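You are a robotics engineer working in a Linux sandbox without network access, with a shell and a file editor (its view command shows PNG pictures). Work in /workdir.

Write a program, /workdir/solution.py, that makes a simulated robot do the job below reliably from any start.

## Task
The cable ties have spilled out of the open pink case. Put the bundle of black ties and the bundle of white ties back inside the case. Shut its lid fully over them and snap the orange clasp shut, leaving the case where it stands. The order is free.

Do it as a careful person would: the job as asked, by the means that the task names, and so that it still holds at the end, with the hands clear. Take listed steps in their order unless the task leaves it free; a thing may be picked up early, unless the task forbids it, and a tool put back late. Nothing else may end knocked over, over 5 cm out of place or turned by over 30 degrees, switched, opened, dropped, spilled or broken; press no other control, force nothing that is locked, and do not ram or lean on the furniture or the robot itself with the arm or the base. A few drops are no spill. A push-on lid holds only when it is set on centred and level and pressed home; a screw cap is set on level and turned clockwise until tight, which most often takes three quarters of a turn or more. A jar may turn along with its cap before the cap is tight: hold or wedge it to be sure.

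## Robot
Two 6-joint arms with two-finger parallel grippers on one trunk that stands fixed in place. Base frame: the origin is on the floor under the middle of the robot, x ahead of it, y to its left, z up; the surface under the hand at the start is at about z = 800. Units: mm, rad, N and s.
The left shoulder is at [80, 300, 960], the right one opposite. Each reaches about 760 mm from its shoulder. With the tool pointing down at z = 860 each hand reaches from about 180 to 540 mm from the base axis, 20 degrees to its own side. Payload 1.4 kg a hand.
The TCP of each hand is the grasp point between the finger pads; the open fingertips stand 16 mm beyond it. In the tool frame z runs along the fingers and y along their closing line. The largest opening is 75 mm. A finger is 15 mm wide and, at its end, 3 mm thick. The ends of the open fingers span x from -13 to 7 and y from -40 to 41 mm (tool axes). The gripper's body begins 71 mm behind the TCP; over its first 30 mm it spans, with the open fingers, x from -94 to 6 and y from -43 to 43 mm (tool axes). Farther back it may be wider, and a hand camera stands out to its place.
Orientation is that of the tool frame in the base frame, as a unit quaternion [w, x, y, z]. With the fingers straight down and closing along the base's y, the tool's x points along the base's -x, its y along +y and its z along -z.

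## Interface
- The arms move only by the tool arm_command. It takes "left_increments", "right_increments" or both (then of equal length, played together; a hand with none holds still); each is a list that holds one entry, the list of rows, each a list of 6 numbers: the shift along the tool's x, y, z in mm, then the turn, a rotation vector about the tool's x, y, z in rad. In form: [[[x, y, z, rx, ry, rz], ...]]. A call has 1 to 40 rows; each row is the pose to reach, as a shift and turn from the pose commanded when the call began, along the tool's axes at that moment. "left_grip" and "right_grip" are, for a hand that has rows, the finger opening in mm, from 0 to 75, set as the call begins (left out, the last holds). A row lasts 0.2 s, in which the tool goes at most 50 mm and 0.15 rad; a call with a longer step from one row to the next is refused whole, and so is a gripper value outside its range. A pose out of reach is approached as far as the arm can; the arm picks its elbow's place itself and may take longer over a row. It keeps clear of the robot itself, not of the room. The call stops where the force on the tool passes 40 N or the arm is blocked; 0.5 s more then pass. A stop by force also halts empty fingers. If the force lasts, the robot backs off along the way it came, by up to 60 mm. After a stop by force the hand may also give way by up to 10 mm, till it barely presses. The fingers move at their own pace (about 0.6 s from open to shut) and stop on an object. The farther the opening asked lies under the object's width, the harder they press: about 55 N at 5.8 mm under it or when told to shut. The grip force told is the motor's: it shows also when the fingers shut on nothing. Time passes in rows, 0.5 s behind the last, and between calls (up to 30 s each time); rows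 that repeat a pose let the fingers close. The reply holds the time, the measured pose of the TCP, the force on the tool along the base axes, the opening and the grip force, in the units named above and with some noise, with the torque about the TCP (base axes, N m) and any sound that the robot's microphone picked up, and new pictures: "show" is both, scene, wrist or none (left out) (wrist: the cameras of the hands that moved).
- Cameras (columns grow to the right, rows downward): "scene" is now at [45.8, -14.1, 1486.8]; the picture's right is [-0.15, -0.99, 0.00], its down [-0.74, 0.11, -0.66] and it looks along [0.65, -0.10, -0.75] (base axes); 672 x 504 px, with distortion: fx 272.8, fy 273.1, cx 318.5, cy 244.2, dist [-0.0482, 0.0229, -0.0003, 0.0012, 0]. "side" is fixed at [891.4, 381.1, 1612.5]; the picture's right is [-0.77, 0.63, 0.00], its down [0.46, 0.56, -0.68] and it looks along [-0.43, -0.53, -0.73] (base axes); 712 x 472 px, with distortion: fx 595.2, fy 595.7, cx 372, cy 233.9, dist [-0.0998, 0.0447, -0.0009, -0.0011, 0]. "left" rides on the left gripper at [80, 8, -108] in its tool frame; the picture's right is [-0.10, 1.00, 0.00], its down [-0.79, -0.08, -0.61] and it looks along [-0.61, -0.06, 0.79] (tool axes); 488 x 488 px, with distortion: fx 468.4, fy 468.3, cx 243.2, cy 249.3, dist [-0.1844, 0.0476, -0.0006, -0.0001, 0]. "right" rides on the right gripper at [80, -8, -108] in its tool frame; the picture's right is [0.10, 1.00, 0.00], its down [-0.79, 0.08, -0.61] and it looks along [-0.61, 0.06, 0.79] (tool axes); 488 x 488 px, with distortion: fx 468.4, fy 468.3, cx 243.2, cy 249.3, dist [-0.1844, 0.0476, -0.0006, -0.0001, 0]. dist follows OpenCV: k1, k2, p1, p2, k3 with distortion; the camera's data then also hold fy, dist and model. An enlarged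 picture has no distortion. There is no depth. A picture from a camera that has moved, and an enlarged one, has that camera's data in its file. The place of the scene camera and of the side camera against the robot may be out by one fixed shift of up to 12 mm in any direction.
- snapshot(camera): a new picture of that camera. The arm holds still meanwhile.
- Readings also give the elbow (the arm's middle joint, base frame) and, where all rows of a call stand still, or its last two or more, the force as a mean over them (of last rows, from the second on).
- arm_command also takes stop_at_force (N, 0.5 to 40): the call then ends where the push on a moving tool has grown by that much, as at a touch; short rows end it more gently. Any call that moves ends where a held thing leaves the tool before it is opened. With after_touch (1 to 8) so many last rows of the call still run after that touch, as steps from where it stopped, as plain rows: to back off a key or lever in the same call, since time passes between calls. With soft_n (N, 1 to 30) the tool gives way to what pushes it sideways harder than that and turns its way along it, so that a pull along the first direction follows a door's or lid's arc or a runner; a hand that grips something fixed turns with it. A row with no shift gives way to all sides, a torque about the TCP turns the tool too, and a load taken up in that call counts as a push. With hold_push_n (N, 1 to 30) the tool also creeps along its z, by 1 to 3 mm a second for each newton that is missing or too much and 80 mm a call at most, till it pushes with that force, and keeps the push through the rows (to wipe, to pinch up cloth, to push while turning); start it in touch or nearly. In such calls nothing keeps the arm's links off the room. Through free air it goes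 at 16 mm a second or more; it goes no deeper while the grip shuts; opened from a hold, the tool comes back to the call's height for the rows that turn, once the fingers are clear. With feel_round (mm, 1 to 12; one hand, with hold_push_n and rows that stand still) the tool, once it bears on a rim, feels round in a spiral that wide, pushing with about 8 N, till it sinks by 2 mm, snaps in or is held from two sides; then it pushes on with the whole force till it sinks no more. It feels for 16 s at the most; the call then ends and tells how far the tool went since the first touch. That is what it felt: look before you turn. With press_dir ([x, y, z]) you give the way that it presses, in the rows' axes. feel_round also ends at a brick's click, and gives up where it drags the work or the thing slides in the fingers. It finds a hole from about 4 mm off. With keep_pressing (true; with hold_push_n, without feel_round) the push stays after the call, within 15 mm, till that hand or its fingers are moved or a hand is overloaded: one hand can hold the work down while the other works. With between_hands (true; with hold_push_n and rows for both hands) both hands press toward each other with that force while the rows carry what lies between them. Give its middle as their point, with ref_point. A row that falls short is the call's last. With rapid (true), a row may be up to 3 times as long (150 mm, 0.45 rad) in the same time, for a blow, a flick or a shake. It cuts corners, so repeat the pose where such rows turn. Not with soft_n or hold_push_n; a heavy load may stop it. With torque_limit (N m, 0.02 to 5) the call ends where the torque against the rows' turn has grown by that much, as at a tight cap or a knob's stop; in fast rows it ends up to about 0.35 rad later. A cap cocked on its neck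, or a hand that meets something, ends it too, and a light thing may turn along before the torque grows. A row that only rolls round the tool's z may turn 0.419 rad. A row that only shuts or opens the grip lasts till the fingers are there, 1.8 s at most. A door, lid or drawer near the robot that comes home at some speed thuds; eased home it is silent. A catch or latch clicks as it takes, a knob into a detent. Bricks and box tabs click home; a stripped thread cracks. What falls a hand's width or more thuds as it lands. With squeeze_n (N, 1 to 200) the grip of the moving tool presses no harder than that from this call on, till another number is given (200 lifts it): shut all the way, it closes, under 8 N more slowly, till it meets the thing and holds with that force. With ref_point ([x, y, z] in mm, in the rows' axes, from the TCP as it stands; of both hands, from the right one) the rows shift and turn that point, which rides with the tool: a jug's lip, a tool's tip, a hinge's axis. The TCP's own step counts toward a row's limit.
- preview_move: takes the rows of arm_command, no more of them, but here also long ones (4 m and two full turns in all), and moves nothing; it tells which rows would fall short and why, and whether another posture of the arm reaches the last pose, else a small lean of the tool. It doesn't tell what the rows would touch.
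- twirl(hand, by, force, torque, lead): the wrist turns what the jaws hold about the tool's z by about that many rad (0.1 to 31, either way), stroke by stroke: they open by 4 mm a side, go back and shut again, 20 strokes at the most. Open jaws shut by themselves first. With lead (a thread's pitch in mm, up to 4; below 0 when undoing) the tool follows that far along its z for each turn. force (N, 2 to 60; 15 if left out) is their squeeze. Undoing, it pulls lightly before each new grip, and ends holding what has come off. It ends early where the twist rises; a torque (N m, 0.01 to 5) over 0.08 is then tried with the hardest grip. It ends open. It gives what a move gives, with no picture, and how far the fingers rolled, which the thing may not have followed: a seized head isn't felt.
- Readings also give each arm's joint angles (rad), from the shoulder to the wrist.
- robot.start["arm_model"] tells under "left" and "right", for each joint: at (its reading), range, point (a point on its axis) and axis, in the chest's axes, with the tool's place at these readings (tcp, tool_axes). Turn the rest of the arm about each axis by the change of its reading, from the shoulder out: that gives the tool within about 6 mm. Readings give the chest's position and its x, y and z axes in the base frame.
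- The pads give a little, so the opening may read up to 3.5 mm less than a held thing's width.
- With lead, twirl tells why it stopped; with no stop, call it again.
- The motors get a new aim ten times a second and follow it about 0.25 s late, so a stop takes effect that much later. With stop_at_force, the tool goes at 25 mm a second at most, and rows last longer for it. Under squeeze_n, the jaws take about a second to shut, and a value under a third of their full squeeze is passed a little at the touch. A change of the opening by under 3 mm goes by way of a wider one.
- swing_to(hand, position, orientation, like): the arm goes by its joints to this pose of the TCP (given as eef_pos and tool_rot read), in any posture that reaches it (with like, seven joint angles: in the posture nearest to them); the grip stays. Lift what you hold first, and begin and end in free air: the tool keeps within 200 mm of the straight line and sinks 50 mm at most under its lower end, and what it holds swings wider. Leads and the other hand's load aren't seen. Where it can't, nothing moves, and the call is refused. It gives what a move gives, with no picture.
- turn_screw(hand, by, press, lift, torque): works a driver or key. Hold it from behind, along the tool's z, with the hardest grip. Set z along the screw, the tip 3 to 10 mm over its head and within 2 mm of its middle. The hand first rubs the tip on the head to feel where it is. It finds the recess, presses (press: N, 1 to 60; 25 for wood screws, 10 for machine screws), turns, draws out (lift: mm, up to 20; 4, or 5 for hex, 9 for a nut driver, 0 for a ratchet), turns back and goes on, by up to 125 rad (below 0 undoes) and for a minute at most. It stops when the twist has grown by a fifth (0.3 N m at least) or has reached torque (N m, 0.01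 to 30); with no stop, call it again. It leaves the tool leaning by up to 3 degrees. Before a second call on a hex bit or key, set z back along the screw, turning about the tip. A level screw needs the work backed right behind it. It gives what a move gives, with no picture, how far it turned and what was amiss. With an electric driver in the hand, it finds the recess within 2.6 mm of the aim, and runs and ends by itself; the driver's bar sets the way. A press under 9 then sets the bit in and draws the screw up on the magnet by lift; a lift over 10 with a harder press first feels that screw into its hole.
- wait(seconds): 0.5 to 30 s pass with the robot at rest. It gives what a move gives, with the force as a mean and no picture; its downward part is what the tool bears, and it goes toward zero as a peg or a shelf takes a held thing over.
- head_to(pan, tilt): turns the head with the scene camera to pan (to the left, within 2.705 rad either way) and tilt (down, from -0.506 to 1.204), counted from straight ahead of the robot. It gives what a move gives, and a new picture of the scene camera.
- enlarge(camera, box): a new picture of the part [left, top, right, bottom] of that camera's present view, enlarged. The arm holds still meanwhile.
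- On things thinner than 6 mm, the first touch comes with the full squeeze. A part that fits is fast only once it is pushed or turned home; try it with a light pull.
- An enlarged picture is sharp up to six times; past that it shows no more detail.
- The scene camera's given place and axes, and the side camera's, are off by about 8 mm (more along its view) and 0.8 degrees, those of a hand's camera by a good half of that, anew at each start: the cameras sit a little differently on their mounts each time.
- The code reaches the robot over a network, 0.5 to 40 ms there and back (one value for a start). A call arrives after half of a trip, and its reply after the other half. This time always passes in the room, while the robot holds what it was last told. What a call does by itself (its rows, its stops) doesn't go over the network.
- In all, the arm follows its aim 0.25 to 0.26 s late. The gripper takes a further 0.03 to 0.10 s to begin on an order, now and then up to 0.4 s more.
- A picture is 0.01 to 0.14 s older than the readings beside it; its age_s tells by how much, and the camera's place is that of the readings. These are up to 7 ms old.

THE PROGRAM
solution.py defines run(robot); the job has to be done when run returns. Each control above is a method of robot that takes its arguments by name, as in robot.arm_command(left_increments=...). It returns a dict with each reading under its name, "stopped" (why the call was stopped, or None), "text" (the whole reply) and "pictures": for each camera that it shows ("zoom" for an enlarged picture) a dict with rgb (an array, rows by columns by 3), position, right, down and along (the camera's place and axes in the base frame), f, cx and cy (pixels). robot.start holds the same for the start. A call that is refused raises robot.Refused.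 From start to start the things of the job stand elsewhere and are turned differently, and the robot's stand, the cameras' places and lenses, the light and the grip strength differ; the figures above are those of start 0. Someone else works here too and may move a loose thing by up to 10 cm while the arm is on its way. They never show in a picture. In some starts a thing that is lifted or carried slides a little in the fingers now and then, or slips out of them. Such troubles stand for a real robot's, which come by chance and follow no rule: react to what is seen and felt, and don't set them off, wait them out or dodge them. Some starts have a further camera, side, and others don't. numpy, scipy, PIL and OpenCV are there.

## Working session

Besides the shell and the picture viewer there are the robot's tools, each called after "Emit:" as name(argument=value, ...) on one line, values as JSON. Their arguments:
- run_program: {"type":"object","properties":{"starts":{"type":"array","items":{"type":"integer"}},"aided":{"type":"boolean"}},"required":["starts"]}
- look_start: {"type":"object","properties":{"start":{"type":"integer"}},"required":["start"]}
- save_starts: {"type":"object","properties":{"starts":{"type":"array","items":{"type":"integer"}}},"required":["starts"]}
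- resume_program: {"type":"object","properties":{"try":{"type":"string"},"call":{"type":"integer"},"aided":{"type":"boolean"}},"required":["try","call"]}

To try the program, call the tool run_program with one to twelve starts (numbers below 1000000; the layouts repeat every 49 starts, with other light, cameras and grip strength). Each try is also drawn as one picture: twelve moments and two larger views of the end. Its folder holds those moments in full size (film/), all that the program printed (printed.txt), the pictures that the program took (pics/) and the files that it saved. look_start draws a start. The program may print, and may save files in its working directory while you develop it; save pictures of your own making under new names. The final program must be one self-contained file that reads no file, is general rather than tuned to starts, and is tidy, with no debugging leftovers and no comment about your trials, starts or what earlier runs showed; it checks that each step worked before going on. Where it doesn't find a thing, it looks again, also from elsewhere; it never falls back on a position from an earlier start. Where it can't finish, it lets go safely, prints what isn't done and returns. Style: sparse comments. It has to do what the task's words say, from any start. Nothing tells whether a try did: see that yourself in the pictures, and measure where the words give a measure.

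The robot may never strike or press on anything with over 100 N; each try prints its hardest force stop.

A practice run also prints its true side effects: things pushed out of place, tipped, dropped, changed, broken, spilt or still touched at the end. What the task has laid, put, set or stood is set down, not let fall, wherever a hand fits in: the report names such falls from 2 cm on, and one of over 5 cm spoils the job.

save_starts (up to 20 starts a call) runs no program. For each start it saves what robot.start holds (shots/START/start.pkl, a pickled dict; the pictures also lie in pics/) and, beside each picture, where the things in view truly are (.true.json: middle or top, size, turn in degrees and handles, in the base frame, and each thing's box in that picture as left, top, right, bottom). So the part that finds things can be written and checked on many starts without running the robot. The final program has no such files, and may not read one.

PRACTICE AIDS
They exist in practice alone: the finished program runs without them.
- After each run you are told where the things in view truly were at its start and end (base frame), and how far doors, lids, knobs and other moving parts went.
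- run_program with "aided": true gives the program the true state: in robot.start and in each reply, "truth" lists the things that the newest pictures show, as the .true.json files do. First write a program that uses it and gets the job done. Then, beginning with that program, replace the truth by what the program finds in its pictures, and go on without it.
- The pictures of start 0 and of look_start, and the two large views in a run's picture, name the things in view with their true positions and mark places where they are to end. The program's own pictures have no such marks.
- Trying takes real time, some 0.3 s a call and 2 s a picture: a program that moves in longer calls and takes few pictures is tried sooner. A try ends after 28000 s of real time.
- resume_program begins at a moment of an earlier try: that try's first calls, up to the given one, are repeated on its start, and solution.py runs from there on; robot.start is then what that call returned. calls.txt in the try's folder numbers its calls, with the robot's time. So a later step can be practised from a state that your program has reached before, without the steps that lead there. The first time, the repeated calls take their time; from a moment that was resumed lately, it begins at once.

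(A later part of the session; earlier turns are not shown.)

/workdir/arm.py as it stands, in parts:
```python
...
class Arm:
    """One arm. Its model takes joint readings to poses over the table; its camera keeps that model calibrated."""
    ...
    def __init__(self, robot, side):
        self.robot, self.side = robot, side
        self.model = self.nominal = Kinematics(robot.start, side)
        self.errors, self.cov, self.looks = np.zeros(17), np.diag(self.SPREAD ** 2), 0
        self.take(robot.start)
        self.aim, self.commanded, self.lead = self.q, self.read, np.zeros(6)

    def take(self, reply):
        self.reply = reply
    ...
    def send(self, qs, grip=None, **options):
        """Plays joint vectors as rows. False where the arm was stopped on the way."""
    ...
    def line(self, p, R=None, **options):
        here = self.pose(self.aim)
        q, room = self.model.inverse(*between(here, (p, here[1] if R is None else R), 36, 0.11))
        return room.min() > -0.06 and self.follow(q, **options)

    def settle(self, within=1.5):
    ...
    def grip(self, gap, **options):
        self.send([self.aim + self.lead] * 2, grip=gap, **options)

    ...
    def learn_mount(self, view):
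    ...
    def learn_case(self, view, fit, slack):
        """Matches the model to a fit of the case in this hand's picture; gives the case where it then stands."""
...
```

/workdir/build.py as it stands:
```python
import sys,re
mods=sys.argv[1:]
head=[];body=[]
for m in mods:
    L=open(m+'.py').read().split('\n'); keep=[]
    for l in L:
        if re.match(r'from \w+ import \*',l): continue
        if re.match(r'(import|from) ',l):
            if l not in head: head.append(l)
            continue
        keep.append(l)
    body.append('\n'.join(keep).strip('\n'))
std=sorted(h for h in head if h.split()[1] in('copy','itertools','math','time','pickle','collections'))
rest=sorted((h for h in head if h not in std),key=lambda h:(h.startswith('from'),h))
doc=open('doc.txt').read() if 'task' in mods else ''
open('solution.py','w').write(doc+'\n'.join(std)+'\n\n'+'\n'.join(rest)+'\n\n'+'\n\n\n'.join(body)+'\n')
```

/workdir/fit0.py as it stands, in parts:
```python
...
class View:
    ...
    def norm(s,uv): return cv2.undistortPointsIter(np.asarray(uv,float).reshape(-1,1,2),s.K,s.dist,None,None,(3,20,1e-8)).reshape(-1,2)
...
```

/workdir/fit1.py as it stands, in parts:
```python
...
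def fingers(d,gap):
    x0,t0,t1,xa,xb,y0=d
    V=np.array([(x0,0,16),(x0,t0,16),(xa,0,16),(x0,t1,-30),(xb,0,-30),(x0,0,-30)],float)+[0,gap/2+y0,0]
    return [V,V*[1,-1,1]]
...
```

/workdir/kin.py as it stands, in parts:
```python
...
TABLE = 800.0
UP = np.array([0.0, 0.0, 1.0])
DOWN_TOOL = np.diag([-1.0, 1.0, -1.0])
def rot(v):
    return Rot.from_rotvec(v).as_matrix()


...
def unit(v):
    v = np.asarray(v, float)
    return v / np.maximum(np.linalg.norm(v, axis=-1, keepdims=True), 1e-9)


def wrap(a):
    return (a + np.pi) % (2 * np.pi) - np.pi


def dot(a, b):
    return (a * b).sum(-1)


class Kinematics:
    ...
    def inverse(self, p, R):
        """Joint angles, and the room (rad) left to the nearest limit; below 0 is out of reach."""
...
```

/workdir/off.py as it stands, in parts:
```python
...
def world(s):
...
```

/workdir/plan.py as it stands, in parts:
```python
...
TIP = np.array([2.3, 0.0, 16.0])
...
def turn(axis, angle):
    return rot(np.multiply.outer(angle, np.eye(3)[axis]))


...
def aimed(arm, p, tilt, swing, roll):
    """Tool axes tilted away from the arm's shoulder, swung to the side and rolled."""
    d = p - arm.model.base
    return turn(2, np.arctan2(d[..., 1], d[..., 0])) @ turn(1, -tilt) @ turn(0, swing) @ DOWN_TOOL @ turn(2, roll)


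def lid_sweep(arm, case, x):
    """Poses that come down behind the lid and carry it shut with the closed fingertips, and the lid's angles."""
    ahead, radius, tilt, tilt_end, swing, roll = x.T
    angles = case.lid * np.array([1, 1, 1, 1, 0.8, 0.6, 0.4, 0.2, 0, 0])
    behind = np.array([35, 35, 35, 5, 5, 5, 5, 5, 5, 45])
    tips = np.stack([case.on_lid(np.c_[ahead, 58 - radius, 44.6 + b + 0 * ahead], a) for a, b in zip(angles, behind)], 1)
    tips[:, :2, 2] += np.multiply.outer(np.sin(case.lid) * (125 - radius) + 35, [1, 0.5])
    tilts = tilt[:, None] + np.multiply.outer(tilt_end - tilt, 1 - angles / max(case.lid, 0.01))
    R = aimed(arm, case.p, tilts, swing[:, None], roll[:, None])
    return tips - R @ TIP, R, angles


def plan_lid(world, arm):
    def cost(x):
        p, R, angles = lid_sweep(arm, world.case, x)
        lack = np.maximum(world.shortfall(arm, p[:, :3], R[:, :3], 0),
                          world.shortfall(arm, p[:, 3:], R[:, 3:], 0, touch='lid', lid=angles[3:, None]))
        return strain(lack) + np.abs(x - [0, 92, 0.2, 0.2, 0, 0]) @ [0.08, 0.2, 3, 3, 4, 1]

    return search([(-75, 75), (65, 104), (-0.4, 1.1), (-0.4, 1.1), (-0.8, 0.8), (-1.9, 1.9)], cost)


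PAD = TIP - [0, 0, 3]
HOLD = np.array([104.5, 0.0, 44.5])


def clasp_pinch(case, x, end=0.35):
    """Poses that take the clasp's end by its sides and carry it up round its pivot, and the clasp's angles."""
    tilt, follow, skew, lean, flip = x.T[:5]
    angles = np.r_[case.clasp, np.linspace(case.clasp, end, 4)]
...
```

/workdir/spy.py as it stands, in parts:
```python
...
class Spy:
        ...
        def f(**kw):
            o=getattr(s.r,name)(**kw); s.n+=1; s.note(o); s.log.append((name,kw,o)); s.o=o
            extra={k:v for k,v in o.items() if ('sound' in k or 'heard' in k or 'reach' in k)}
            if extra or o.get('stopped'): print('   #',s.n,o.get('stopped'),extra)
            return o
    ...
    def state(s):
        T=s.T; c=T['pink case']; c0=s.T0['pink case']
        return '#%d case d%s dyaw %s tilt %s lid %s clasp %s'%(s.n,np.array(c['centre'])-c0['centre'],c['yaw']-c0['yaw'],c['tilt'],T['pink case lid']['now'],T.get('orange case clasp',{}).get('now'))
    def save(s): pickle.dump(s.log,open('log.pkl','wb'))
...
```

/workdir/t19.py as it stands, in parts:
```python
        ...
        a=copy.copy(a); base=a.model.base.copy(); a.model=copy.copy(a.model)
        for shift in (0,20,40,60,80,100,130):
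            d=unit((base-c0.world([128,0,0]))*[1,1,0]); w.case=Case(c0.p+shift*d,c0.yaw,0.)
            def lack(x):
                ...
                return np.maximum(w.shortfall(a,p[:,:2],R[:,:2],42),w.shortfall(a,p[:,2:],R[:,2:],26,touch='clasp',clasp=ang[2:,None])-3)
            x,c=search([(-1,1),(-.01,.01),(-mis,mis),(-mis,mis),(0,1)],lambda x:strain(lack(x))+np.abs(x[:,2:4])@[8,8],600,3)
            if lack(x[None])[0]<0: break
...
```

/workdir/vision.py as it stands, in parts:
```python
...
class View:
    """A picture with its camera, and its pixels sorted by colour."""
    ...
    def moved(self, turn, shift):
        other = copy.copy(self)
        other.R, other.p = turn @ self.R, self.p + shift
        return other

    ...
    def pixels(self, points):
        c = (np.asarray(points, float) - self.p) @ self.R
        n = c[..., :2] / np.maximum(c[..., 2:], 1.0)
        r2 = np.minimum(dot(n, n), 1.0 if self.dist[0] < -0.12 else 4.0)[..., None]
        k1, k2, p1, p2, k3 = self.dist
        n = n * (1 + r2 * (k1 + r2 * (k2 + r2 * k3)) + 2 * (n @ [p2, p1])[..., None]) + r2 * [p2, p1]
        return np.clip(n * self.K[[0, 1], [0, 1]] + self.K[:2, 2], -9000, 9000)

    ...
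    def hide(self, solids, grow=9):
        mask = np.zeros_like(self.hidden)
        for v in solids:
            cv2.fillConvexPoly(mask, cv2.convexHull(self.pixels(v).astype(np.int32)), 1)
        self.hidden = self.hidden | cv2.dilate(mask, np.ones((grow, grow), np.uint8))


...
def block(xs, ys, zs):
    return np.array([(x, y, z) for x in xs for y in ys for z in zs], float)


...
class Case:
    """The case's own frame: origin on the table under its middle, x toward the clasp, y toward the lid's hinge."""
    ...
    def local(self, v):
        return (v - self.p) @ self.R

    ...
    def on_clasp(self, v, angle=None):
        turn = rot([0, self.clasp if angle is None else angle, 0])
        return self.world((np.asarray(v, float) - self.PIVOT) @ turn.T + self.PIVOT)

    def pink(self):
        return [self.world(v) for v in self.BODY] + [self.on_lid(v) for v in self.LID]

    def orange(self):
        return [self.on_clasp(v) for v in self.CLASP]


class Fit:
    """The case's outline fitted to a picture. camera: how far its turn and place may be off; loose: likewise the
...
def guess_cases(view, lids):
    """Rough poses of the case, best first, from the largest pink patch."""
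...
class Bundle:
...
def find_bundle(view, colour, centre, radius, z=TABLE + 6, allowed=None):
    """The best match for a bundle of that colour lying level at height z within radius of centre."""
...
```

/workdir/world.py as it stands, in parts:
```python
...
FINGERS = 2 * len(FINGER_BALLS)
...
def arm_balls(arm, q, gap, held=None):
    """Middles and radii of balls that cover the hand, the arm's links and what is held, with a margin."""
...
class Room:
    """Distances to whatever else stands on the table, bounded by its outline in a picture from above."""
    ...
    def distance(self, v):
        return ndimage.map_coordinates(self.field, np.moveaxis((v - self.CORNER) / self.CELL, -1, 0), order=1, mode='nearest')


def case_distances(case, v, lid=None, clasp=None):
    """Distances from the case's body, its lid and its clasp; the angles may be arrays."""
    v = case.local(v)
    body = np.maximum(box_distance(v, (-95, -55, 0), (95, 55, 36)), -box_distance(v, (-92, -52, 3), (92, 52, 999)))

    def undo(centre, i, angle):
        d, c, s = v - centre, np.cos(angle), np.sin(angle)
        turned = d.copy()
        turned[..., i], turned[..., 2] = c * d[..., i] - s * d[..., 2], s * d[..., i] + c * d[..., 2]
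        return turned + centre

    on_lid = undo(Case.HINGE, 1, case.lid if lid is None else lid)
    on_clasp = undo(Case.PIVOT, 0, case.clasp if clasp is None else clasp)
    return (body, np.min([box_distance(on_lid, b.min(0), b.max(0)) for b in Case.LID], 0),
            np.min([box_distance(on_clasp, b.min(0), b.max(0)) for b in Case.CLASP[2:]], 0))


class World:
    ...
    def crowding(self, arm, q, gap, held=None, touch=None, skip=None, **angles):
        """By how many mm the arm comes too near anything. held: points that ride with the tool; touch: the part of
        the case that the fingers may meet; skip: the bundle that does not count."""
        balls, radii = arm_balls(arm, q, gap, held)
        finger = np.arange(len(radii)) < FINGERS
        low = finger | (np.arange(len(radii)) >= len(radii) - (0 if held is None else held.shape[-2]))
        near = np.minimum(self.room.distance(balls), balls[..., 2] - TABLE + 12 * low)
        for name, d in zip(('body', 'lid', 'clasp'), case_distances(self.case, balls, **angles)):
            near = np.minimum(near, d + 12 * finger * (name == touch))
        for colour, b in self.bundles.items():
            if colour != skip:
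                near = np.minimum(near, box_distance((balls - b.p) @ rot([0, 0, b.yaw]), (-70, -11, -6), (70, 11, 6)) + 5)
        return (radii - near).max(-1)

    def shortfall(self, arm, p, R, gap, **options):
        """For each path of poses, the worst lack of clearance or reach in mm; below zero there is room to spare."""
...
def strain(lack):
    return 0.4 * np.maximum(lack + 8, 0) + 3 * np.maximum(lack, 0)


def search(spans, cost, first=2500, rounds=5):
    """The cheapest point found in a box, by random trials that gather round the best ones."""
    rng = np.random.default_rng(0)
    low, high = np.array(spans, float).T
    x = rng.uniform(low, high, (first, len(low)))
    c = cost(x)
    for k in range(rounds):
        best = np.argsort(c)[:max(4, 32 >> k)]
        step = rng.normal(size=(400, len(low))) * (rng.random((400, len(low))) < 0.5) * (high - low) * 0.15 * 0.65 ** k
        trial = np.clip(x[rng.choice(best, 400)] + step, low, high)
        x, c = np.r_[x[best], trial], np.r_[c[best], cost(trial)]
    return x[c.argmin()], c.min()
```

```bash
cd /workdir && python3 - <<'E'
s=open('kin.py').read()
s=s.replace('''    return Rot.from_rotvec(v).as_matrix()''','''    return Rot.from_rotvec(np.reshape(v, (-1, 3))).as_matrix().reshape(*np.shape(v), 3)''')
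open('kin.py','w').write(s)
E
export OMP_NUM_THREADS=1; (python3 t19.py ALL 0.05 > v/o1.txt 2>&1 & python3 t19.py ALL 0.45 > v/o2.txt 2>&1; wait); tail -30 v/o1.txt; echo; tail -30 v/o2.txt;  (python3 t19.py "ALL[::2]" 0 l > v/o1.txt 2>&1 & python3 t19.py "ALL[1::2]" 0 l > v/o2.txt 2>&1; wait); sort -n v/o1.txt v/o2.txt | awk '{print $1,$2,$3,$4}' | head -50| tr '\n' ';'
```

```text
 0 r shift 40 cost 3 lack -1 [ 0.67  0.    0.04 -0.    0.4 ]
 1 l shift 80 cost 2 lack -3 [ 0.64  0.   -0.    0.    0.1 ]
 5 r shift 80 cost 3 lack -1 [-0.1   0.   -0.03  0.05  0.72]
 9 r shift 20 cost 3 lack -2 [-0.11 -0.    0.    0.04  0.82]
13 r shift 20 cost 3 lack -2 [ 0.67 -0.   -0.   -0.01  0.27]
17 l shift 80 cost 2 lack -5 [-0.32 -0.01  0.05 -0.05  0.03]
19 r shift 80 cost 3 lack -3 [ 0.64  0.01 -0.05 -0.04  0.18]
20 l shift 100 cost 4 lack -1 [-0.91 -0.01  0.05 -0.05  0.85]
23 r shift 80 cost 2 lack -3 [ 0.64 -0.01 -0.    0.    0.36]
24 r shift 20 cost 2 lack -5 [0.56 0.   0.02 0.05 0.33]
25 r shift 60 cost 2 lack -2 [ 0.66 -0.   -0.01 -0.01  0.3 ]
31 r shift 40 cost 3 lack -1 [ 0.67 -0.01  0.   -0.    0.5 ]
33 r shift 80 cost 3 lack -1 [0.67 0.01 0.03 0.04 0.4 ]
37 l shift 40 cost 2 lack -5 [-0.88 -0.01  0.04 -0.05  0.8 ]
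40 r shift 60 cost 2 lack -3 [ 0.64 -0.01 -0.   -0.    0.  ]
42 r shift 999 cost 53 lack 15 [0.24 0.01 0.04 0.05 0.59]
43 r shift 40 cost 2 lack -4 [0.63 0.01 0.   0.   0.07]
44 r shift 60 cost 2 lack -3 [0.65 0.   0.02 0.01 0.29]

 0 r shift 40 cost 4 lack -1 [ 0.67  0.01  0.1  -0.02  0.37]
 1 r shift 20 cost 7 lack -2 [0.58 0.   0.19 0.45 0.3 ]
 5 r shift 0 cost 6 lack -2 [ 0.55 -0.    0.21  0.19  0.3 ]
13 r shift 0 cost 5 lack -0 [ 0.68  0.   -0.1  -0.14  0.19]
19 r shift 20 cost 7 lack -1 [ 0.67  0.01 -0.19 -0.34  0.06]
20 r shift 0 cost 7 lack -5 [ 0.59  0.01 -0.25 -0.45  0.19]
23 r shift 80 cost 2 lack -3 [ 0.63 -0.    0.03  0.03  0.22]
25 r shift 60 cost 3 lack -2 [ 0.66 -0.    0.06  0.02  0.34]
31 r shift 40 cost 3 lack -1 [ 0.67 -0.01  0.    0.    0.5 ]
33 r shift 80 cost 3 lack -1 [0.66 0.   0.01 0.07 0.41]
40 r shift 40 cost 5 lack -0 [ 0.68  0.   -0.1  -0.15  0.47]
42 r shift 0 cost 9 lack -3 [0.62 0.   0.36 0.45 0.25]
43 r shift 40 cost 2 lack -3 [ 0.63  0.01  0.   -0.01  0.  ]
44 r shift 60 cost 3 lack -3 [ 0.64 -0.    0.06  0.02  0.22]
0 l 13/ 12;1 l 15/ 4;2 r 4/ 538;3 l 4/ 3;4 r 3/ 6;5 r 12/ 690;6 r 2/ 4;7 r 2/ 5;8 r 3/ 28;9 r 14/ 566;10 r 4/ 513;11 r 2/ 15;12 r 2/ 4;13 r 3/ 5;14 r 2/ 7;15 r 28/ 33;16 r 5/ 12;17 r 4/ 4;19 r 3/ 10;20 r 4/ 16;21 r 2/ 6;22 r 2/ 29;23 r 6/ 10;24 l 27/ 4;25 r 5/ 6;26 l 4/ 3;27 r 4/ 10;28 r 5/ 9;29 l 13/ 12;30 r 2/ 33;31 l 4/ 4;32 r 2/ 4;33 l 8/ 8;34 r 2/ 5;35 r 9/ 13;36 r 5/ 10;37 r 4/ 7;38 l 3/ 3;39 r 8/ 878;40 r 3/ 12;41 r 2/ 4;42 r 34/ 977;43 r 4/ 7;44 r 6/ 7;45 r 4/ 55;46 r 12/ 13;47 r 2/ 2;48 r 3/ 5;67 r 3/ 236;
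```

```bash
cd /workdir && python3 - <<'E'
s=open('plan.py').read()
i=s.index('def lid_sweep'); j=s.index('PAD = ')
s=s[:i]+'''def lid_sweep(arm, case, x):
    """Poses that come down behind the lid and carry it shut with the closed fingers, and the lid's angles."""
    ahead, depth, tilt, tilt_end, swing, roll = x.T[..., None]
    share = np.r_[1, 1, np.linspace(1, 0, 10)]
    angles = case.lid * share
    R = aimed(arm, case.p, tilt_end + (tilt - tilt_end) * share, swing, roll)
    axes = case.R @ turn(0, -angles)
    out, face = -axes[..., 1], axes[..., 2]
    # Fingers that reach over the lid's edge bear on that edge, not with their tips on its face.
    hook = np.maximum(np.arctan2(dot(R[..., 2], face), -dot(R[..., 2], out)), 0)[..., None] * (dot(R[..., 2], face) > 0)[..., None]
    off = out * np.sin(hook) + face * np.cos(hook)
    edge = case.world(Case.HINGE) + 114.5 * out + 8.6 * face + ahead[..., None] * case.R[:, 0]
    tips = edge + depth[..., None] * (face * np.sin(hook) - out * np.cos(hook)) + (4 - 5 * np.sin(hook) ** 2) * off
    tips[:, :2] += 28 * off[:, :2]
    tips[:, 0] += 45 * unit(UP - R[:, 0, :, 2])
    return tips - R @ TIP, R, angles


def plan_lid(world, arm):
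    def cost(x):
        p, R, angles = lid_sweep(arm, world.case, x)
        lack = np.maximum(world.shortfall(arm, p[:, :2], R[:, :2], 0),
                          world.shortfall(arm, p[:, 2::3], R[:, 2::3], 0, touch='lid', lid=angles[2::3, None]))
        return strain(lack) + np.abs(x - [0, 24, 0.2, 0.2, 0, 0]) @ [0, 0.2, 3, 3, 4, 1] + 0.15 * np.abs(np.abs(x[:, 0]) - 45)

    return search([(-80, 80), (10, 35), (-0.4, 1.2), (-0.4, 1.1), (-0.8, 0.8), (-1.9, 1.9)], cost)


'''+s[j:]
open('plan.py','w').write(s)
E
sed -i 's/w.case=Case(c0.p+shift\*d,c0.yaw,0.)/w.case=Case(c0.p+shift*d,c0.yaw,float(os.environ.get("LID",0)))/; s/for shift in (0,20,40,60,80,100,130)/for shift in (0,10,20,30,40,60,80,100,130)/; s/search(\[(-1,1),/search([(-1.1,1.1),/' t19.py
export OMP_NUM_THREADS=1; (LID=1.92 python3 t19.py "[0,1,5,13,19,20,23,25,31,33,40,42,43,44]" 0.3 > v/o1.txt 2>&1 & python3 t19.py "[0,5,9,15,24,29,39,42,46,33,2]" 0 l > v/o2.txt 2>&1; wait); tail -20 v/o1.txt; tail -12 v/o2.txt
```

```text
 1 l shift 10 cost 3 lack -1 [ 0.96 -0.   -0.    0.    0.22]
19 r shift 10 cost 5 lack -1 [ 0.89 -0.01 -0.19 -0.12  0.47]
20 l shift 40 cost 5 lack -6 [-0.88 -0.01  0.27 -0.3   0.85]
23 r shift 10 cost 3 lack -1 [ 0.95 -0.    0.04  0.    0.16]
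33 r shift 20 cost 3 lack -1 [ 0.96 -0.    0.06  0.    0.13]
42 r shift 60 cost 4 lack -7 [0.58 0.   0.16 0.3  0.09]
 0 r    3/   7 [-45.5   23.92   0.94   0.26   0.01  -0.17]
 5 r    2/ 618 [45.33 23.84  0.81  0.17 -0.02  0.12]
 9 r    4/ 498 [45.48 23.31  0.96  0.43 -0.01  0.55]
15 r    3/   7 [44.97 20.16  1.    0.21  0.   -0.15]
24 l    3/   2 [-44.9   23.48   0.57   0.29   0.    -0.04]
29 l    3/   2 [-44.75  22.71   0.85   0.19   0.01  -0.21]
39 r    4/ 770 [45.54 20.66  0.69  0.64 -0.19  0.16]
42 r    8/ 891 [45.25 20.82  1.19  0.47 -0.42  1.67]
46 r    2/   6 [45.01 24.06  0.82  0.17 -0.02  0.05]
33 r    3/   5 [-45.91  23.58   0.8    0.31   0.07  -0.7 ]
 2 r    1/ 459 [44.48 23.64  0.44  0.29 -0.01  0.02]
```

```bash
cd /workdir && python3 - <<'E'
s=open('world.py').read()
s=s.replace("(-92, -52, 3), (92, 52, 999)","(-92, -52, -99), (92, 52, 999)")
s=s.replace('''def search(spans, cost, first=2500, rounds=5):''','''def search(spans, cost, first=2000, rounds=5, seed=None):''')
s=s.replace('''    c = cost(x)
    for k''','''    if seed is not None:
        x[0] = seed
    c = cost(x)
    for k''')
s=s.replace('''        balls, radii = arm_balls(arm, q, gap, held)
''','''        held = arm.held if held is None else held
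        balls, radii = arm_balls(arm, q, gap, held)
''')
open('world.py','w').write(s)
s=open('arm.py').read()
s=s.replace("self.aim, self.commanded, self.lead = self.q, self.read, np.zeros(6)\n\n    def take","self.aim, self.commanded, self.lead, self.held = self.q, self.read, np.zeros(6), None\n\n    def take")
open('arm.py','w').write(s)
E
cat > plan.py <<'E'
import numpy as np
from world import *

TIP = np.array([2.3, 0.0, 16.0])
LENS, GAZE = np.array([80.0, 0.0, -108.0]), unit([-0.61, 0, 0.79])
BUNDLE_POINTS = np.array([(s, t * (2 + abs(s) / 9), 0) for s in (-66, -33, 0, 33, 66) for t in (-1, 1)])
PICK_GAP, DROP_GAP, CLASP_GAP = 44, 30, 42
MIDWAY = np.array([430.0, 0.0, TABLE + 6])


def turn(axis, angle):
    return rot(np.multiply.outer(angle, np.eye(3)[axis]))


def apply(R, v):
    return (R @ np.asarray(v, float)[..., None])[..., 0]


def flipped(R):
    return np.swapaxes(R, -1, -2)


def along(p, way, distances):
    return p[..., None, :] + np.array(distances)[:, None] * way[..., None, :]


def backward(R):
    return unit(UP - R[..., 2])


def aimed(arm, p, tilt, swing, roll):
    """Tool axes tilted away from the arm's shoulder, swung to the side and rolled."""
    d = p - arm.model.base
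    return turn(2, np.arctan2(d[..., 1], d[..., 0])) @ turn(1, -tilt) @ turn(0, swing) @ DOWN_TOOL @ turn(2, roll)


def apart(R, other):
    return np.arccos(np.clip(((R * other).sum((-1, -2)) - 1) / 2, -1, 1))


def plan_look(world, arm, points, hint=None, distance=240, margin=0):
    """A pose from which the hand's camera has the points in open view, turned much like hint."""
    middle = points.mean(0)
    hint = aimed(arm, middle, 0.3, 0, 0) if hint is None else hint

    def pose(x):
        R = aimed(arm, middle, *x.T[:3])
        return middle - apply(R, LENS + x[:, 3:4] * unit(GAZE + np.c_[x[:, 4:], 0 * x[:, 0]])), R

    def cost(x):
        p, R = pose(x)
        lens = (p + R @ LENS)[:, None, None]
        body, lid, _ = case_distances(world.case, points[:, None] + np.linspace(0.06, 0.7, 14)[:, None] * (lens - points[:, None]))
        blocked = (np.minimum(body + 4, lid).min(-1) < 5).mean(-1)
        return (strain(world.shortfall(arm, p[:, None], R[:, None], arm.gap) + 12 + margin) + 40 * blocked
                + 6 * apart(R, hint) + np.abs(x[:, 3:] - [distance, 0, 0]) @ [0.04, 14, 14] + 6 * np.maximum((R @ GAZE)[:, 2] + 0.75, 0))

    x, c = search([(-0.4, 1.1), (-0.7, 0.7), (-1.9, 1.9), (185, 420), (-0.3, 0.15), (-0.25, 0.25)], cost, 700, 3)
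    return [v[0] for v in pose(x[None])], c


def plan_way(world, arm, goal, gap):
    """Joint vectors that lead round everything to goal."""
    share = np.linspace(0, 1, 9)[:, None]
    usual = max(world.crowding(arm, np.array([arm.aim, goal]), gap).max() + 1, -14)

    def cost(via):
        q = np.concatenate([arm.aim + share[1:] * (via[:, None] - arm.aim), goal + share[1:-1] * (via[:, None] - goal)], 1)
        detour = np.linalg.norm(via - arm.aim, axis=1) + np.linalg.norm(via - goal, axis=1)
        return np.maximum(world.crowding(arm, q, gap) - usual, 0).sum(1) + 8 * detour + 4 * np.abs(via - halfway).sum(1)

    halfway = (arm.aim + goal) / 2
    if world.crowding(arm, np.linspace(arm.aim, goal, 25), gap).max() <= usual:
        return [goal]
    reach = np.array([0.6, 0.9, 0.8, 0.8, 0.4, 0.8])
    spans = np.c_[np.maximum(halfway - reach, arm.model.low + 0.1), np.minimum(halfway + reach, arm.model.high - 0.1)]
    spans[2, 0] = max(spans[2, 0], 0.3)
    return [search(spans, cost, 400, 3)[0], goal]


GRASPS = [(-50, 50), (-0.95, 0.95), (-0.25, 0.25), (-0.45, 0.45), (0, 1)]
LAYS = [(-14, 14), (-32, 32), (0, 20), (-0.3, 0.3), (-0.15, 0.15), (-0.95, 0.95), (0, 1)]


def grasp(bundle, x):
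    """Tool pose on a bundle, and the bundle's middle and axes in the tool once it is gripped."""
    offset, tilt, lean, skew, flip = x.T
    A = turn(2, bundle.yaw + skew)
    R = A @ turn(0, lean) @ turn(1, tilt) @ turn(2, np.pi * (flip > 0.5)) @ DOWN_TOOL
    spot = bundle.p + offset[..., None] * bundle.axis
    corner = 5.4 * np.abs(R[..., 2, 0]) + PICK_GAP / 2 * np.abs(R[..., 2, 1])
    p = spot + (corner - 5)[..., None] * UP - R @ TIP
    return p, R, apply(flipped(R), spot - offset[..., None] * A[..., 0] - p), flipped(R) @ A


def grasp_cost(world, arm, colour, x):
    p, R, middle, axes = grasp(world.bundles[colour], x)
    lack = world.shortfall(arm, along(p, backward(R), [0, 25, 60]), R[:, None], PICK_GAP, skip=colour)
    return strain(lack) + np.abs(x[:, :4]) @ [0.06, 3, 16, 8], middle, axes


def lay(frame, middle, axes, x):
    """Tool pose that holds a bundle just over the floor of the case, or of another such frame."""
    ahead, across, height, yaw, pitch, roll, flip = x.T
    R = turn(2, frame.yaw + yaw + np.pi * (flip > 0.5)) @ turn(1, pitch) @ turn(0, roll) @ flipped(axes)
    rise = 10.5 + height + 12 * np.abs(np.sin(roll)) + 66 * np.abs(pitch)
    return frame.world(np.stack([ahead, across, rise], -1)) - apply(R, middle), R


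def lay_cost(world, arm, colour, frame, middle, axes, x):
    p, R = lay(frame, middle, axes, x)
    held = np.broadcast_to((middle[..., None, :] + BUNDLE_POINTS @ flipped(axes))[..., None, :, :], (len(x), 1, 10, 3))
    lack = world.shortfall(arm, along(p, UP, [0, 22, 55]), R[:, None], DROP_GAP, held=held, skip=colour)
    return strain(lack) + np.abs(x[:, :6]) @ [0.15, 0, 0.4, 4, 25, 4] + 0.12 * np.abs(np.abs(x[:, 1]) - 21)


def plan_carry(world, arm, colour, frame, seed=None):
    def cost(x):
        c, middle, axes = grasp_cost(world, arm, colour, x[:, :5])
        return c + lay_cost(world, arm, colour, frame, middle, axes, x[:, 5:])

    return search(GRASPS + LAYS, cost, 2000 if seed is None else 200, 5 if seed is None else 3, seed)


def drag(arm, bundle, x):
    """Poses that hook the closed fingers over a bundle and draw it along, and the bundle's places on the way."""
    offset, heading, length, tilt, swing, roll = x.T
    spot = bundle.p + offset[..., None] * bundle.axis
    home = (MIDWAY - bundle.p)[:2]
    heading = heading + np.arctan2(home[1], home[0])
    way = turn(2, heading)[..., 0]
    steps = length[..., None] * np.array([0, 0.33, 0.67, 1])
    # The dragged point leads and the rest swings in behind it like a trailer.
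    angle = wrap(bundle.yaw + np.pi * (offset < 0) - heading)[..., None]
    angles = 2 * np.arctan(np.tan(angle / 2) * np.exp(-steps * (np.abs(offset) / (offset ** 2 + 50 ** 2))[..., None]))
    A = turn(2, heading[..., None] + angles)
    spots = spot[..., None, :] + steps[..., None] * way[..., None, :]
    middles = spots - np.abs(offset)[..., None, None] * A[..., 0]
    R = aimed(arm, bundle.p, tilt, swing, roll)
    low = 5.4 * np.abs(R[..., 2, 0]) + 2.7 * np.abs(R[..., 2, 1])
    lead = 8 + 10 * np.clip(-dot(R[..., 2], way) / -R[..., 2, 2], 0, 1.4)
    tips = spots - lead[..., None, None] * way[..., None, :] + (low - 4)[..., None, None] * UP
    start = tips[..., :1, :] - 6 * way[..., None, :]
    tips = np.concatenate([start + 50 * backward(R)[..., None, :], start, tips[..., 1:, :]], -2)
    return tips - (R @ TIP)[..., None, :], R, middles[..., None, :] + BUNDLE_POINTS @ flipped(A), angles


def plan_drag(world, arm, colour):
    def cost(x):
        p, R, points, angles = drag(arm, world.bundles[colour], x)
        lack = world.shortfall(arm, p, R[:, None], 0, skip=colour)
        rub = np.minimum(world.room.distance(points[:, 1:]), np.min(case_distances(world.case, points[:, 1:]), 0)).min((1, 2))
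        slip = np.maximum(0.75 - np.abs(np.sin(angles)).min(1), 0)
        left = np.linalg.norm(points[:, -1].mean(1) - MIDWAY, axis=1)
        return strain(lack) + 0.8 * np.maximum(10 - rub, 0) + 25 * slip + 0.1 * left + np.abs(x[:, [0, 3, 4]]) @ [0.03, 4, 3]

    return search([(-55, 55), (-1.2, 1.2), (40, 190), (0, 1.05), (-0.6, 0.6), (-1.9, 1.9)], cost)


def lid_sweep(arm, case, x):
    """Poses that come down behind the lid and carry it shut with the closed fingers, and the lid's angles."""
    ahead, depth, tilt, tilt_end, swing, roll = x.T[..., None]
    share = np.r_[1, 1, np.linspace(1, 0, 10)]
    angles = case.lid * share
    R = aimed(arm, case.p, tilt_end + (tilt - tilt_end) * share, swing, roll)
    axes = case.R @ turn(0, -angles)
    out, face = -axes[..., 1], axes[..., 2]
    # Fingers that reach over the lid's edge bear on that edge, not with their tips on its face.
    over = dot(R[..., 2], face)
    hook = (np.arctan2(over, -dot(R[..., 2], out)) * (over > 0))[..., None]
    off = out * np.sin(hook) + face * np.cos(hook)
    edge = case.world(Case.HINGE) + 114.5 * out + 8.6 * face + ahead[..., None] * case.R[:, 0]
    tips = edge + depth[..., None] * (face * np.sin(hook) - out * np.cos(hook)) + (4 - 5 * np.sin(hook) ** 2) * off
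    tips[..., :2, :] += 28 * off[..., :2, :]
    tips[..., 0, :] += 45 * backward(R[..., 0, :, :])
    return tips - R @ TIP, R, angles


def plan_lid(world, arm):
    def cost(x):
        p, R, angles = lid_sweep(arm, world.case, x)
        lack = np.maximum(world.shortfall(arm, p[:, :2], R[:, :2], 0),
                          world.shortfall(arm, p[:, 2::3], R[:, 2::3], 0, touch='lid', lid=angles[2::3, None]))
        return strain(lack) + np.abs(x - [0, 24, 0.1, 0.1, 0, 0]) @ [0, 0.2, 5, 4, 4, 1] + 0.15 * np.abs(np.abs(x[:, 0]) - 45)

    return search([(-80, 80), (10, 35), (-0.4, 1.2), (-0.4, 1.1), (-0.8, 0.8), (-1.9, 1.9)], cost)


PAD = TIP - [0, 0, 3]
HOLD = np.array([104.5, 0.0, 44.5])


def clasp_pinch(case, x, end):
    """Poses that take the clasp's end by its sides and carry it up round its pivot, and the clasp's angles."""
    tilt, follow, skew, lean, flip = x.T[..., None]
    angles = np.r_[case.clasp, np.linspace(case.clasp, end, 7)]
    R = (turn(2, case.yaw + skew) @ turn(0, lean) @ turn(1, -tilt - follow * (case.clasp - angles))
         @ turn(2, np.pi * (flip > 0.5)) @ DOWN_TOOL)
    p = np.array([case.on_clasp(HOLD, a) for a in angles]) - R @ PAD
    p[..., 0, :] += 35 * backward(R[..., 0, :, :])
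    return p, R, angles


def plan_pinch(world, arm, end):
    def cost(x):
        p, R, angles = clasp_pinch(world.case, x, end)
        lack = np.maximum(world.shortfall(arm, p[:, :2], R[:, :2], CLASP_GAP),
                          world.shortfall(arm, p[:, 3::2], R[:, 3::2], 26, touch='clasp', clasp=angles[3::2, None]) - 4)
        return strain(lack) + np.abs(x[:, :4] - [0.1, 0.5, 0, 0]) @ [1, 3, 10, 8]

    return search([(-1.1, 1.1), (0, 0.6), (-0.45, 0.45), (-0.45, 0.45), (0, 1)], cost, 1200)
E
cat > task.py <<'E'
import numpy as np
from plan import *
from arm import *

COLOURS = ('black', 'white')
PARKED = np.array([-0.6, -0.3, 1.7, 1.3, np.pi / 2, 0])
CUBE = block((-1, 1), (-1, 1), (-1, 1))


class Stuck(Exception):
    pass


def bundle_solid(b):
    return b.p + block((-75, 75), (-16, 16), (-6, 6)) @ turn(2, b.yaw).T


class Job:
    def __init__(self, robot):
        self.robot = robot
        self.arms = [Arm(robot, 'right'), Arm(robot, 'left')]
        self.world, self.sight, self.stowed = World(None, None), None, set()

    def travel(self, arm, p, R, grip=None):
        for other in self.arms:
            if other is not arm:
                self.park(other)
        q, room = arm.model.inverse(p, R)
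        return room > -0.06 and arm.follow(plan_way(self.world, arm, q, max(arm.gap, grip or 0)), grip=grip)

    def park(self, arm):
        if np.abs(arm.aim - PARKED).max() > 0.01:
            arm.follow(plan_way(self.world, arm, PARKED, arm.gap))

    def cheapest(self, plan, *args):
        """The arm whose plan costs least; one that has not been used yet has to be clearly better."""
        best = None
        for arm in sorted(self.arms, key=lambda a: -a.looks):
            if best is None or best[2] > 9:
                x, cost = plan(self.world, arm, *args)
                if best is None or cost + 4 < best[2]:
                    best = arm, x, cost
        log(plan.__name__, best[0].side, best[1] if plan is not plan_look else '', round(best[2], 1))
        return best

    def survey(self):
        """With both arms out of the way, finds the case, the bundles and the obstacles in the head camera."""
        for arm in self.arms:
            self.park(arm)
        for pan in (-0.05, 0.3, -0.4):
            wide = View(self.robot.head_to(pan=pan, tilt=0.95)['pictures']['scene'])
            corners = wide.pixels(block((230, 860), (-340, 330), (TABLE,)) @ turn(2, pan + 0.05).T)
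            box = np.r_[np.maximum(corners.min(0), 0), np.minimum(corners.max(0), wide.size - 1)].astype(int)
            raw = View(self.robot.enlarge(camera='scene', box=box.tolist())['pictures']['zoom'])
            known = self.sight is not None and pan == -0.05
            fit = self.find_case(raw.moved(*self.sight) if known else raw, (0, 0) if known else (0.012, 9))
            if fit:
                break
        else:
            raise Stuck('the case was not found')
        sight = fit.view.R @ raw.R.T, fit.view.p - raw.p
        self.sight = self.sight or sight
        world, view, wide = self.world, fit.view, wide.moved(*sight)
        world.case = fit.case
        for colour in set(COLOURS) - self.stowed:
            world.bundles.pop(colour, None)
            b = find_bundle(view, colour, np.array([540.0, 0.0]), 330, allowed=lambda g: (g[..., 0] > 230))
            log('survey', colour, b.p, round(b.score, 2))
            if b.score > 0.55:
                world.bundles[colour] = b
        wide.hide(world.case.pink() + world.case.orange() + [bundle_solid(b) for b in world.bundles.values()], 7)
        world.room = Room(wide)

    def find_case(self, view, camera):
        last = self.world.case
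        if last:
            fit = Fit(view, last, camera, (20, 0.1, 0.15, 0.3), (15, 5, 1.2))
            if fit.good and fit.share > 0.75:
                return fit
        lids = [Case.LID_OPEN] + ([0.0, 0.9] if last else [])
        fits = [Fit(view, guess, camera, (30, 0.3, 0.2, 0.3), (15, 5, 1.2)) for guess in guess_cases(view, lids)[:3]]
        return max((f for f in fits if f.good), key=lambda f: f.length * f.share, default=None)

    def picture(self, arm):
        """The hand camera's view as read, and as the arm's model places it with the hand's own parts left out."""
        raw = View(self.robot.snapshot(camera=arm.side)['pictures'][arm.side])
        if arm.looks < 2:
            arm.learn_mount(raw)
        view = arm.placed(raw, arm.errors)
        balls, radii = arm_balls(arm, arm.q, arm.gap)
        view.hide(np.split((balls[:FINGERS, None] + CUBE * radii[:FINGERS, None, None] * 0.6).reshape(-1, 3), 2), 5)
        return raw, view

    def look_at_case(self, arm, points, hint=None, distance=270, slack=8):
        """Finds the case anew with the hand's camera, which also calibrates that arm. Gives the view, or None."""
        pose, _ = plan_look(self.world, arm, self.world.case.world(points), hint, distance, 0 if arm.looks else 25)
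        if not self.travel(arm, *pose, grip=75 if arm.looks < 2 else None):
            return None
        raw, view = self.picture(arm)
        fit = Fit(view, self.world.case, (0.06, 15), (0, 0, 0.1, 0.3))
        case = arm.learn_case(raw, fit, slack) if fit.good else None
        log('look case', fit.length, round(fit.share, 2), case and (case.p - self.world.case.p).round(1), np.degrees([fit.case.lid, fit.case.clasp]).round(1))
        if case is None:
            return None
        self.world.case = case
        placed = arm.placed(raw, arm.errors)
        placed.hidden = view.hidden
        return placed

    def calibrate(self, arm):
        for roll in (0, 0.9, -0.9, 0.4):
            if arm.looks < 2:
                hint = aimed(arm, self.world.case.p, 0.4, 0, roll)
                if not self.look_at_case(arm, block((-70, 70), (-30, 30), (45,)), hint, 310, 1.5):
                    self.survey()
        if arm.looks < 2:
            raise Stuck('the hand camera does not find the case')

    def look_for(self, arm, colour, points, hint=None, distance=250):
        pose, _ = plan_look(self.world, arm, points, hint, distance)
        if not self.travel(arm, *pose, grip=75):
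            return None
        view = self.picture(arm)[1]
        view.hide(self.world.case.pink())
        b = find_bundle(view, colour, points.mean(0), 120)
        log('look for', colour, (b.p - points.mean(0)).round(1), round(b.score, 2))
        return b if b.score > 0.5 else None

    def confirm(self, arm, colour, hint):
        """Looks at the bundle from near by; True if it lies about where it was thought to."""
        self.calibrate(arm)
        old = self.world.bundles[colour]
        new = self.look_for(arm, colour, old.points(), hint)
        if new is None:
            del self.world.bundles[colour]
            return False
        self.world.bundles[colour] = new
        new.yaw = old.yaw + wrap(2 * (new.yaw - old.yaw)) / 2
        new.axis = turn(2, new.yaw)[:, 0]
        return np.linalg.norm(new.p - old.p) < 25 and abs(new.yaw - old.yaw) < 0.2

    def seek(self, colour):
        self.survey()
        around = self.world.case.world([(0, 150, 6), (0, -130, 6), (190, 0, 6), (-170, 0, 6)])
        for spot in [*around, *block((620, 400), (0, 200, -150), (TABLE + 6,))]:
            if colour in self.world.bundles:
                return
            points = spot + block((-40, 40), (-40, 40), (0,))
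            arm, _, cost = self.cheapest(plan_look, points, None, 320)
            if cost < 60:
                self.calibrate(arm)
                found = self.look_for(arm, colour, points, None, 320)
                if found:
                    self.world.bundles[colour] = found
        if colour not in self.world.bundles:
            raise Stuck(f'the {colour} bundle was not found')

    def draw_nearer(self, colour):
        arm, x, cost = self.cheapest(plan_drag, colour)
        if not self.confirm(arm, colour, drag(arm, self.world.bundles[colour], x)[1]):
            return
        p, R = drag(arm, self.world.bundles[colour], x)[:2]
        if self.travel(arm, p[0], R, grip=0) and arm.line(p[1], R, pace=10):
            arm.settle()
            arm.follow(arm.model.inverse(p[2:], R)[0], pace=8)
        arm.line(arm.pose()[0] + 50 * UP)
        self.survey()

    def carry(self, arm, colour, frame, x):
        """Picks the bundle up and lays it down in frame. True if it stayed in the fingers."""
        world = self.world
        x, cost = plan_carry(world, arm, colour, frame, x)
        p, R, middle, axes = grasp(world.bundles[colour], x[:5])
        above = p + 60 * backward(R)
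        if not (self.travel(arm, above, R, grip=PICK_GAP) and arm.line(p, R, pace=10)):
            return False
        arm.settle()
        arm.grip(0, squeeze_n=200)
        log('gripped', arm.gap, (arm.pose()[0] - p).round(1))
        del world.bundles[colour]
        arm.line(above, R, pace=20)
        arm.held = middle + BUNDLE_POINTS @ axes.T
        if frame is world.case and arm.gap > 4:
            R = lay(frame, middle, axes, x[5:])[1]
            if not self.look_at_case(arm, block((-70, 70), (-30, 30), (45,)), R):
                self.survey()
            frame = world.case
        if arm.gap > 4:
            y, cost = search(LAYS, lambda y: lay_cost(world, arm, colour, frame, middle, axes, y), 600, 4, x[5:])
            log('lay', y, cost)
            p, R = lay(frame, middle, axes, y)
            if self.travel(arm, p + 55 * UP, R) and arm.gap > 4 and arm.line(p, R, pace=10):
                arm.settle(2)
        held, arm.held = arm.gap > 4, None
        p, R = arm.pose(arm.aim)
        log('release', arm.gap)
        if held:
            axis = R @ axes[:, 0]
            world.bundles[colour] = Bundle(np.r_[(p + R @ middle)[:2], TABLE + 8], np.arctan2(axis[1], axis[0]))
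            arm.grip(max(DROP_GAP, arm.gap + 12))
            arm.follow(arm.model.inverse(np.array([p - 14 * R[:, 2], p - 14 * R[:, 2] + 50 * UP]), R)[0], pace=15)
        return held

    def in_case(self, arm, colour):
        view = self.look_at_case(arm, block((-60, 60), (-25, 25), (12,)), arm.pose()[1], 290)
        if view is None:
            return False
        case = self.world.case
        b = find_bundle(view, colour, case.p, 60, TABLE + 9)
        inside = (np.abs(case.local(b.points())[:, :2]) < [96, 54]).all()
        log('in case', colour, case.local(b.p).round(1), round(b.score, 2), inside)
        if b.score > 0.3 and inside:
            self.world.bundles[colour] = b
            return True
        return False

    def stow(self, colour):
        world = self.world
        for _ in range(8):
            if colour not in world.bundles:
                self.seek(colour)
            arm, x, cost = self.cheapest(plan_carry, colour, world.case)
            if cost > 26:
                self.draw_nearer(colour)
            elif self.confirm(arm, colour, grasp(world.bundles[colour], x[:5])[1]):
                if self.carry(arm, colour, world.case, x) and self.in_case(arm, colour):
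                    self.stowed.add(colour)
                    return
                world.bundles.pop(colour, None)
        raise Stuck(f'the {colour} bundle is not in the case')

    def shut_lid(self):
        world = self.world
        world.bundles = {}
        for attempt in range(4):
            arm, x, cost = self.cheapest(plan_lid)
            self.calibrate(arm)
            p, R, _ = lid_sweep(arm, world.case, x)
            if self.travel(arm, p[0], R[0], grip=0):
                q = arm.model.inverse(p, R)[0]
                arm.follow(q[1:2], pace=15) and arm.follow(q[2:-1], pace=7) and arm.follow(q[-1:], pace=3)
                arm.line(p[-1] - 4 * UP, pace=2)
                arm.line(arm.pose()[0] + 50 * UP)
            world.case.lid = 0.0
            self.survey()
            log('lid', np.degrees(world.case.lid))
            if world.case.lid < 0.04:
                return
        raise Stuck('the lid is not shut')

    def begin(self):
        for arm in self.arms:
            arm.line(arm.pose()[0] + 170 * UP)
            arm.follow([PARKED])
        self.survey()
E
cat > exp6.py <<'E'
SPY=[]
def log(*a): print('#%d'%SPY[0].n,*a)
def pinch(S,job,end,squeeze,lift=0,pull=0):
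    w=job.world
    arm,x,cost=job.cheapest(plan_pinch,end)
    job.calibrate(arm)
    p,R,ang=clasp_pinch(w.case,x,end)
    job.look_at_case(arm,np.array([(60,-30,48),(60,30,48),(125,0,30)]),R[1],220)
    p,R,ang=clasp_pinch(w.case,x,end)
    job.travel(arm,p[0],R[0],grip=CLASP_GAP)
    arm.line(p[1],R[1],pace=8); arm.settle(1)
    arm.grip(0,squeeze_n=squeeze); arm.send([arm.aim+arm.lead]*4,show='both'); log('pinched',arm.gap,(arm.pose()[0]-p[1]).round(1),S.state())
    for k in range(2,8):
        g=p[k]+(lift*UP-pull*w.case.R[:,0])*(k-1)/6
        arm.line(g,R[k],pace=4,show='scene')
        log('   ',np.degrees(ang[k]).round(),(arm.pose()[0]-p[k]).round(1),arm.gap,S.state())
    arm.settle(1); arm.send([arm.aim+arm.lead],show='both'); log('   settled',(arm.pose()[0]-p[k]).round(1),arm.gap,S.state())
    arm.grip(CLASP_GAP,squeeze_n=200)
    arm.line(p[-1]+40*UP,show='both'); log('off',S.state())
def run(robot):
    S=Spy(robot); SPY.append(S); job=Job(S)
    try:
        job.begin()
        for c in COLOURS: job.stow(c); log(S.state())
        job.shut_lid(); log(S.state())
        pinch(S,job,0.15,1.5,3,2)
    finally: S.save()
E
sed -i 's/^np.set_printoptions.*/np.set_printoptions(suppress=True,linewidth=200,precision=2)/' spy.py
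echo '"""doc"""' > doc.txt; python3 build.py kin vision arm world plan task spy exp6 && python3 -c "import solution"
```

```text
(no output)
```

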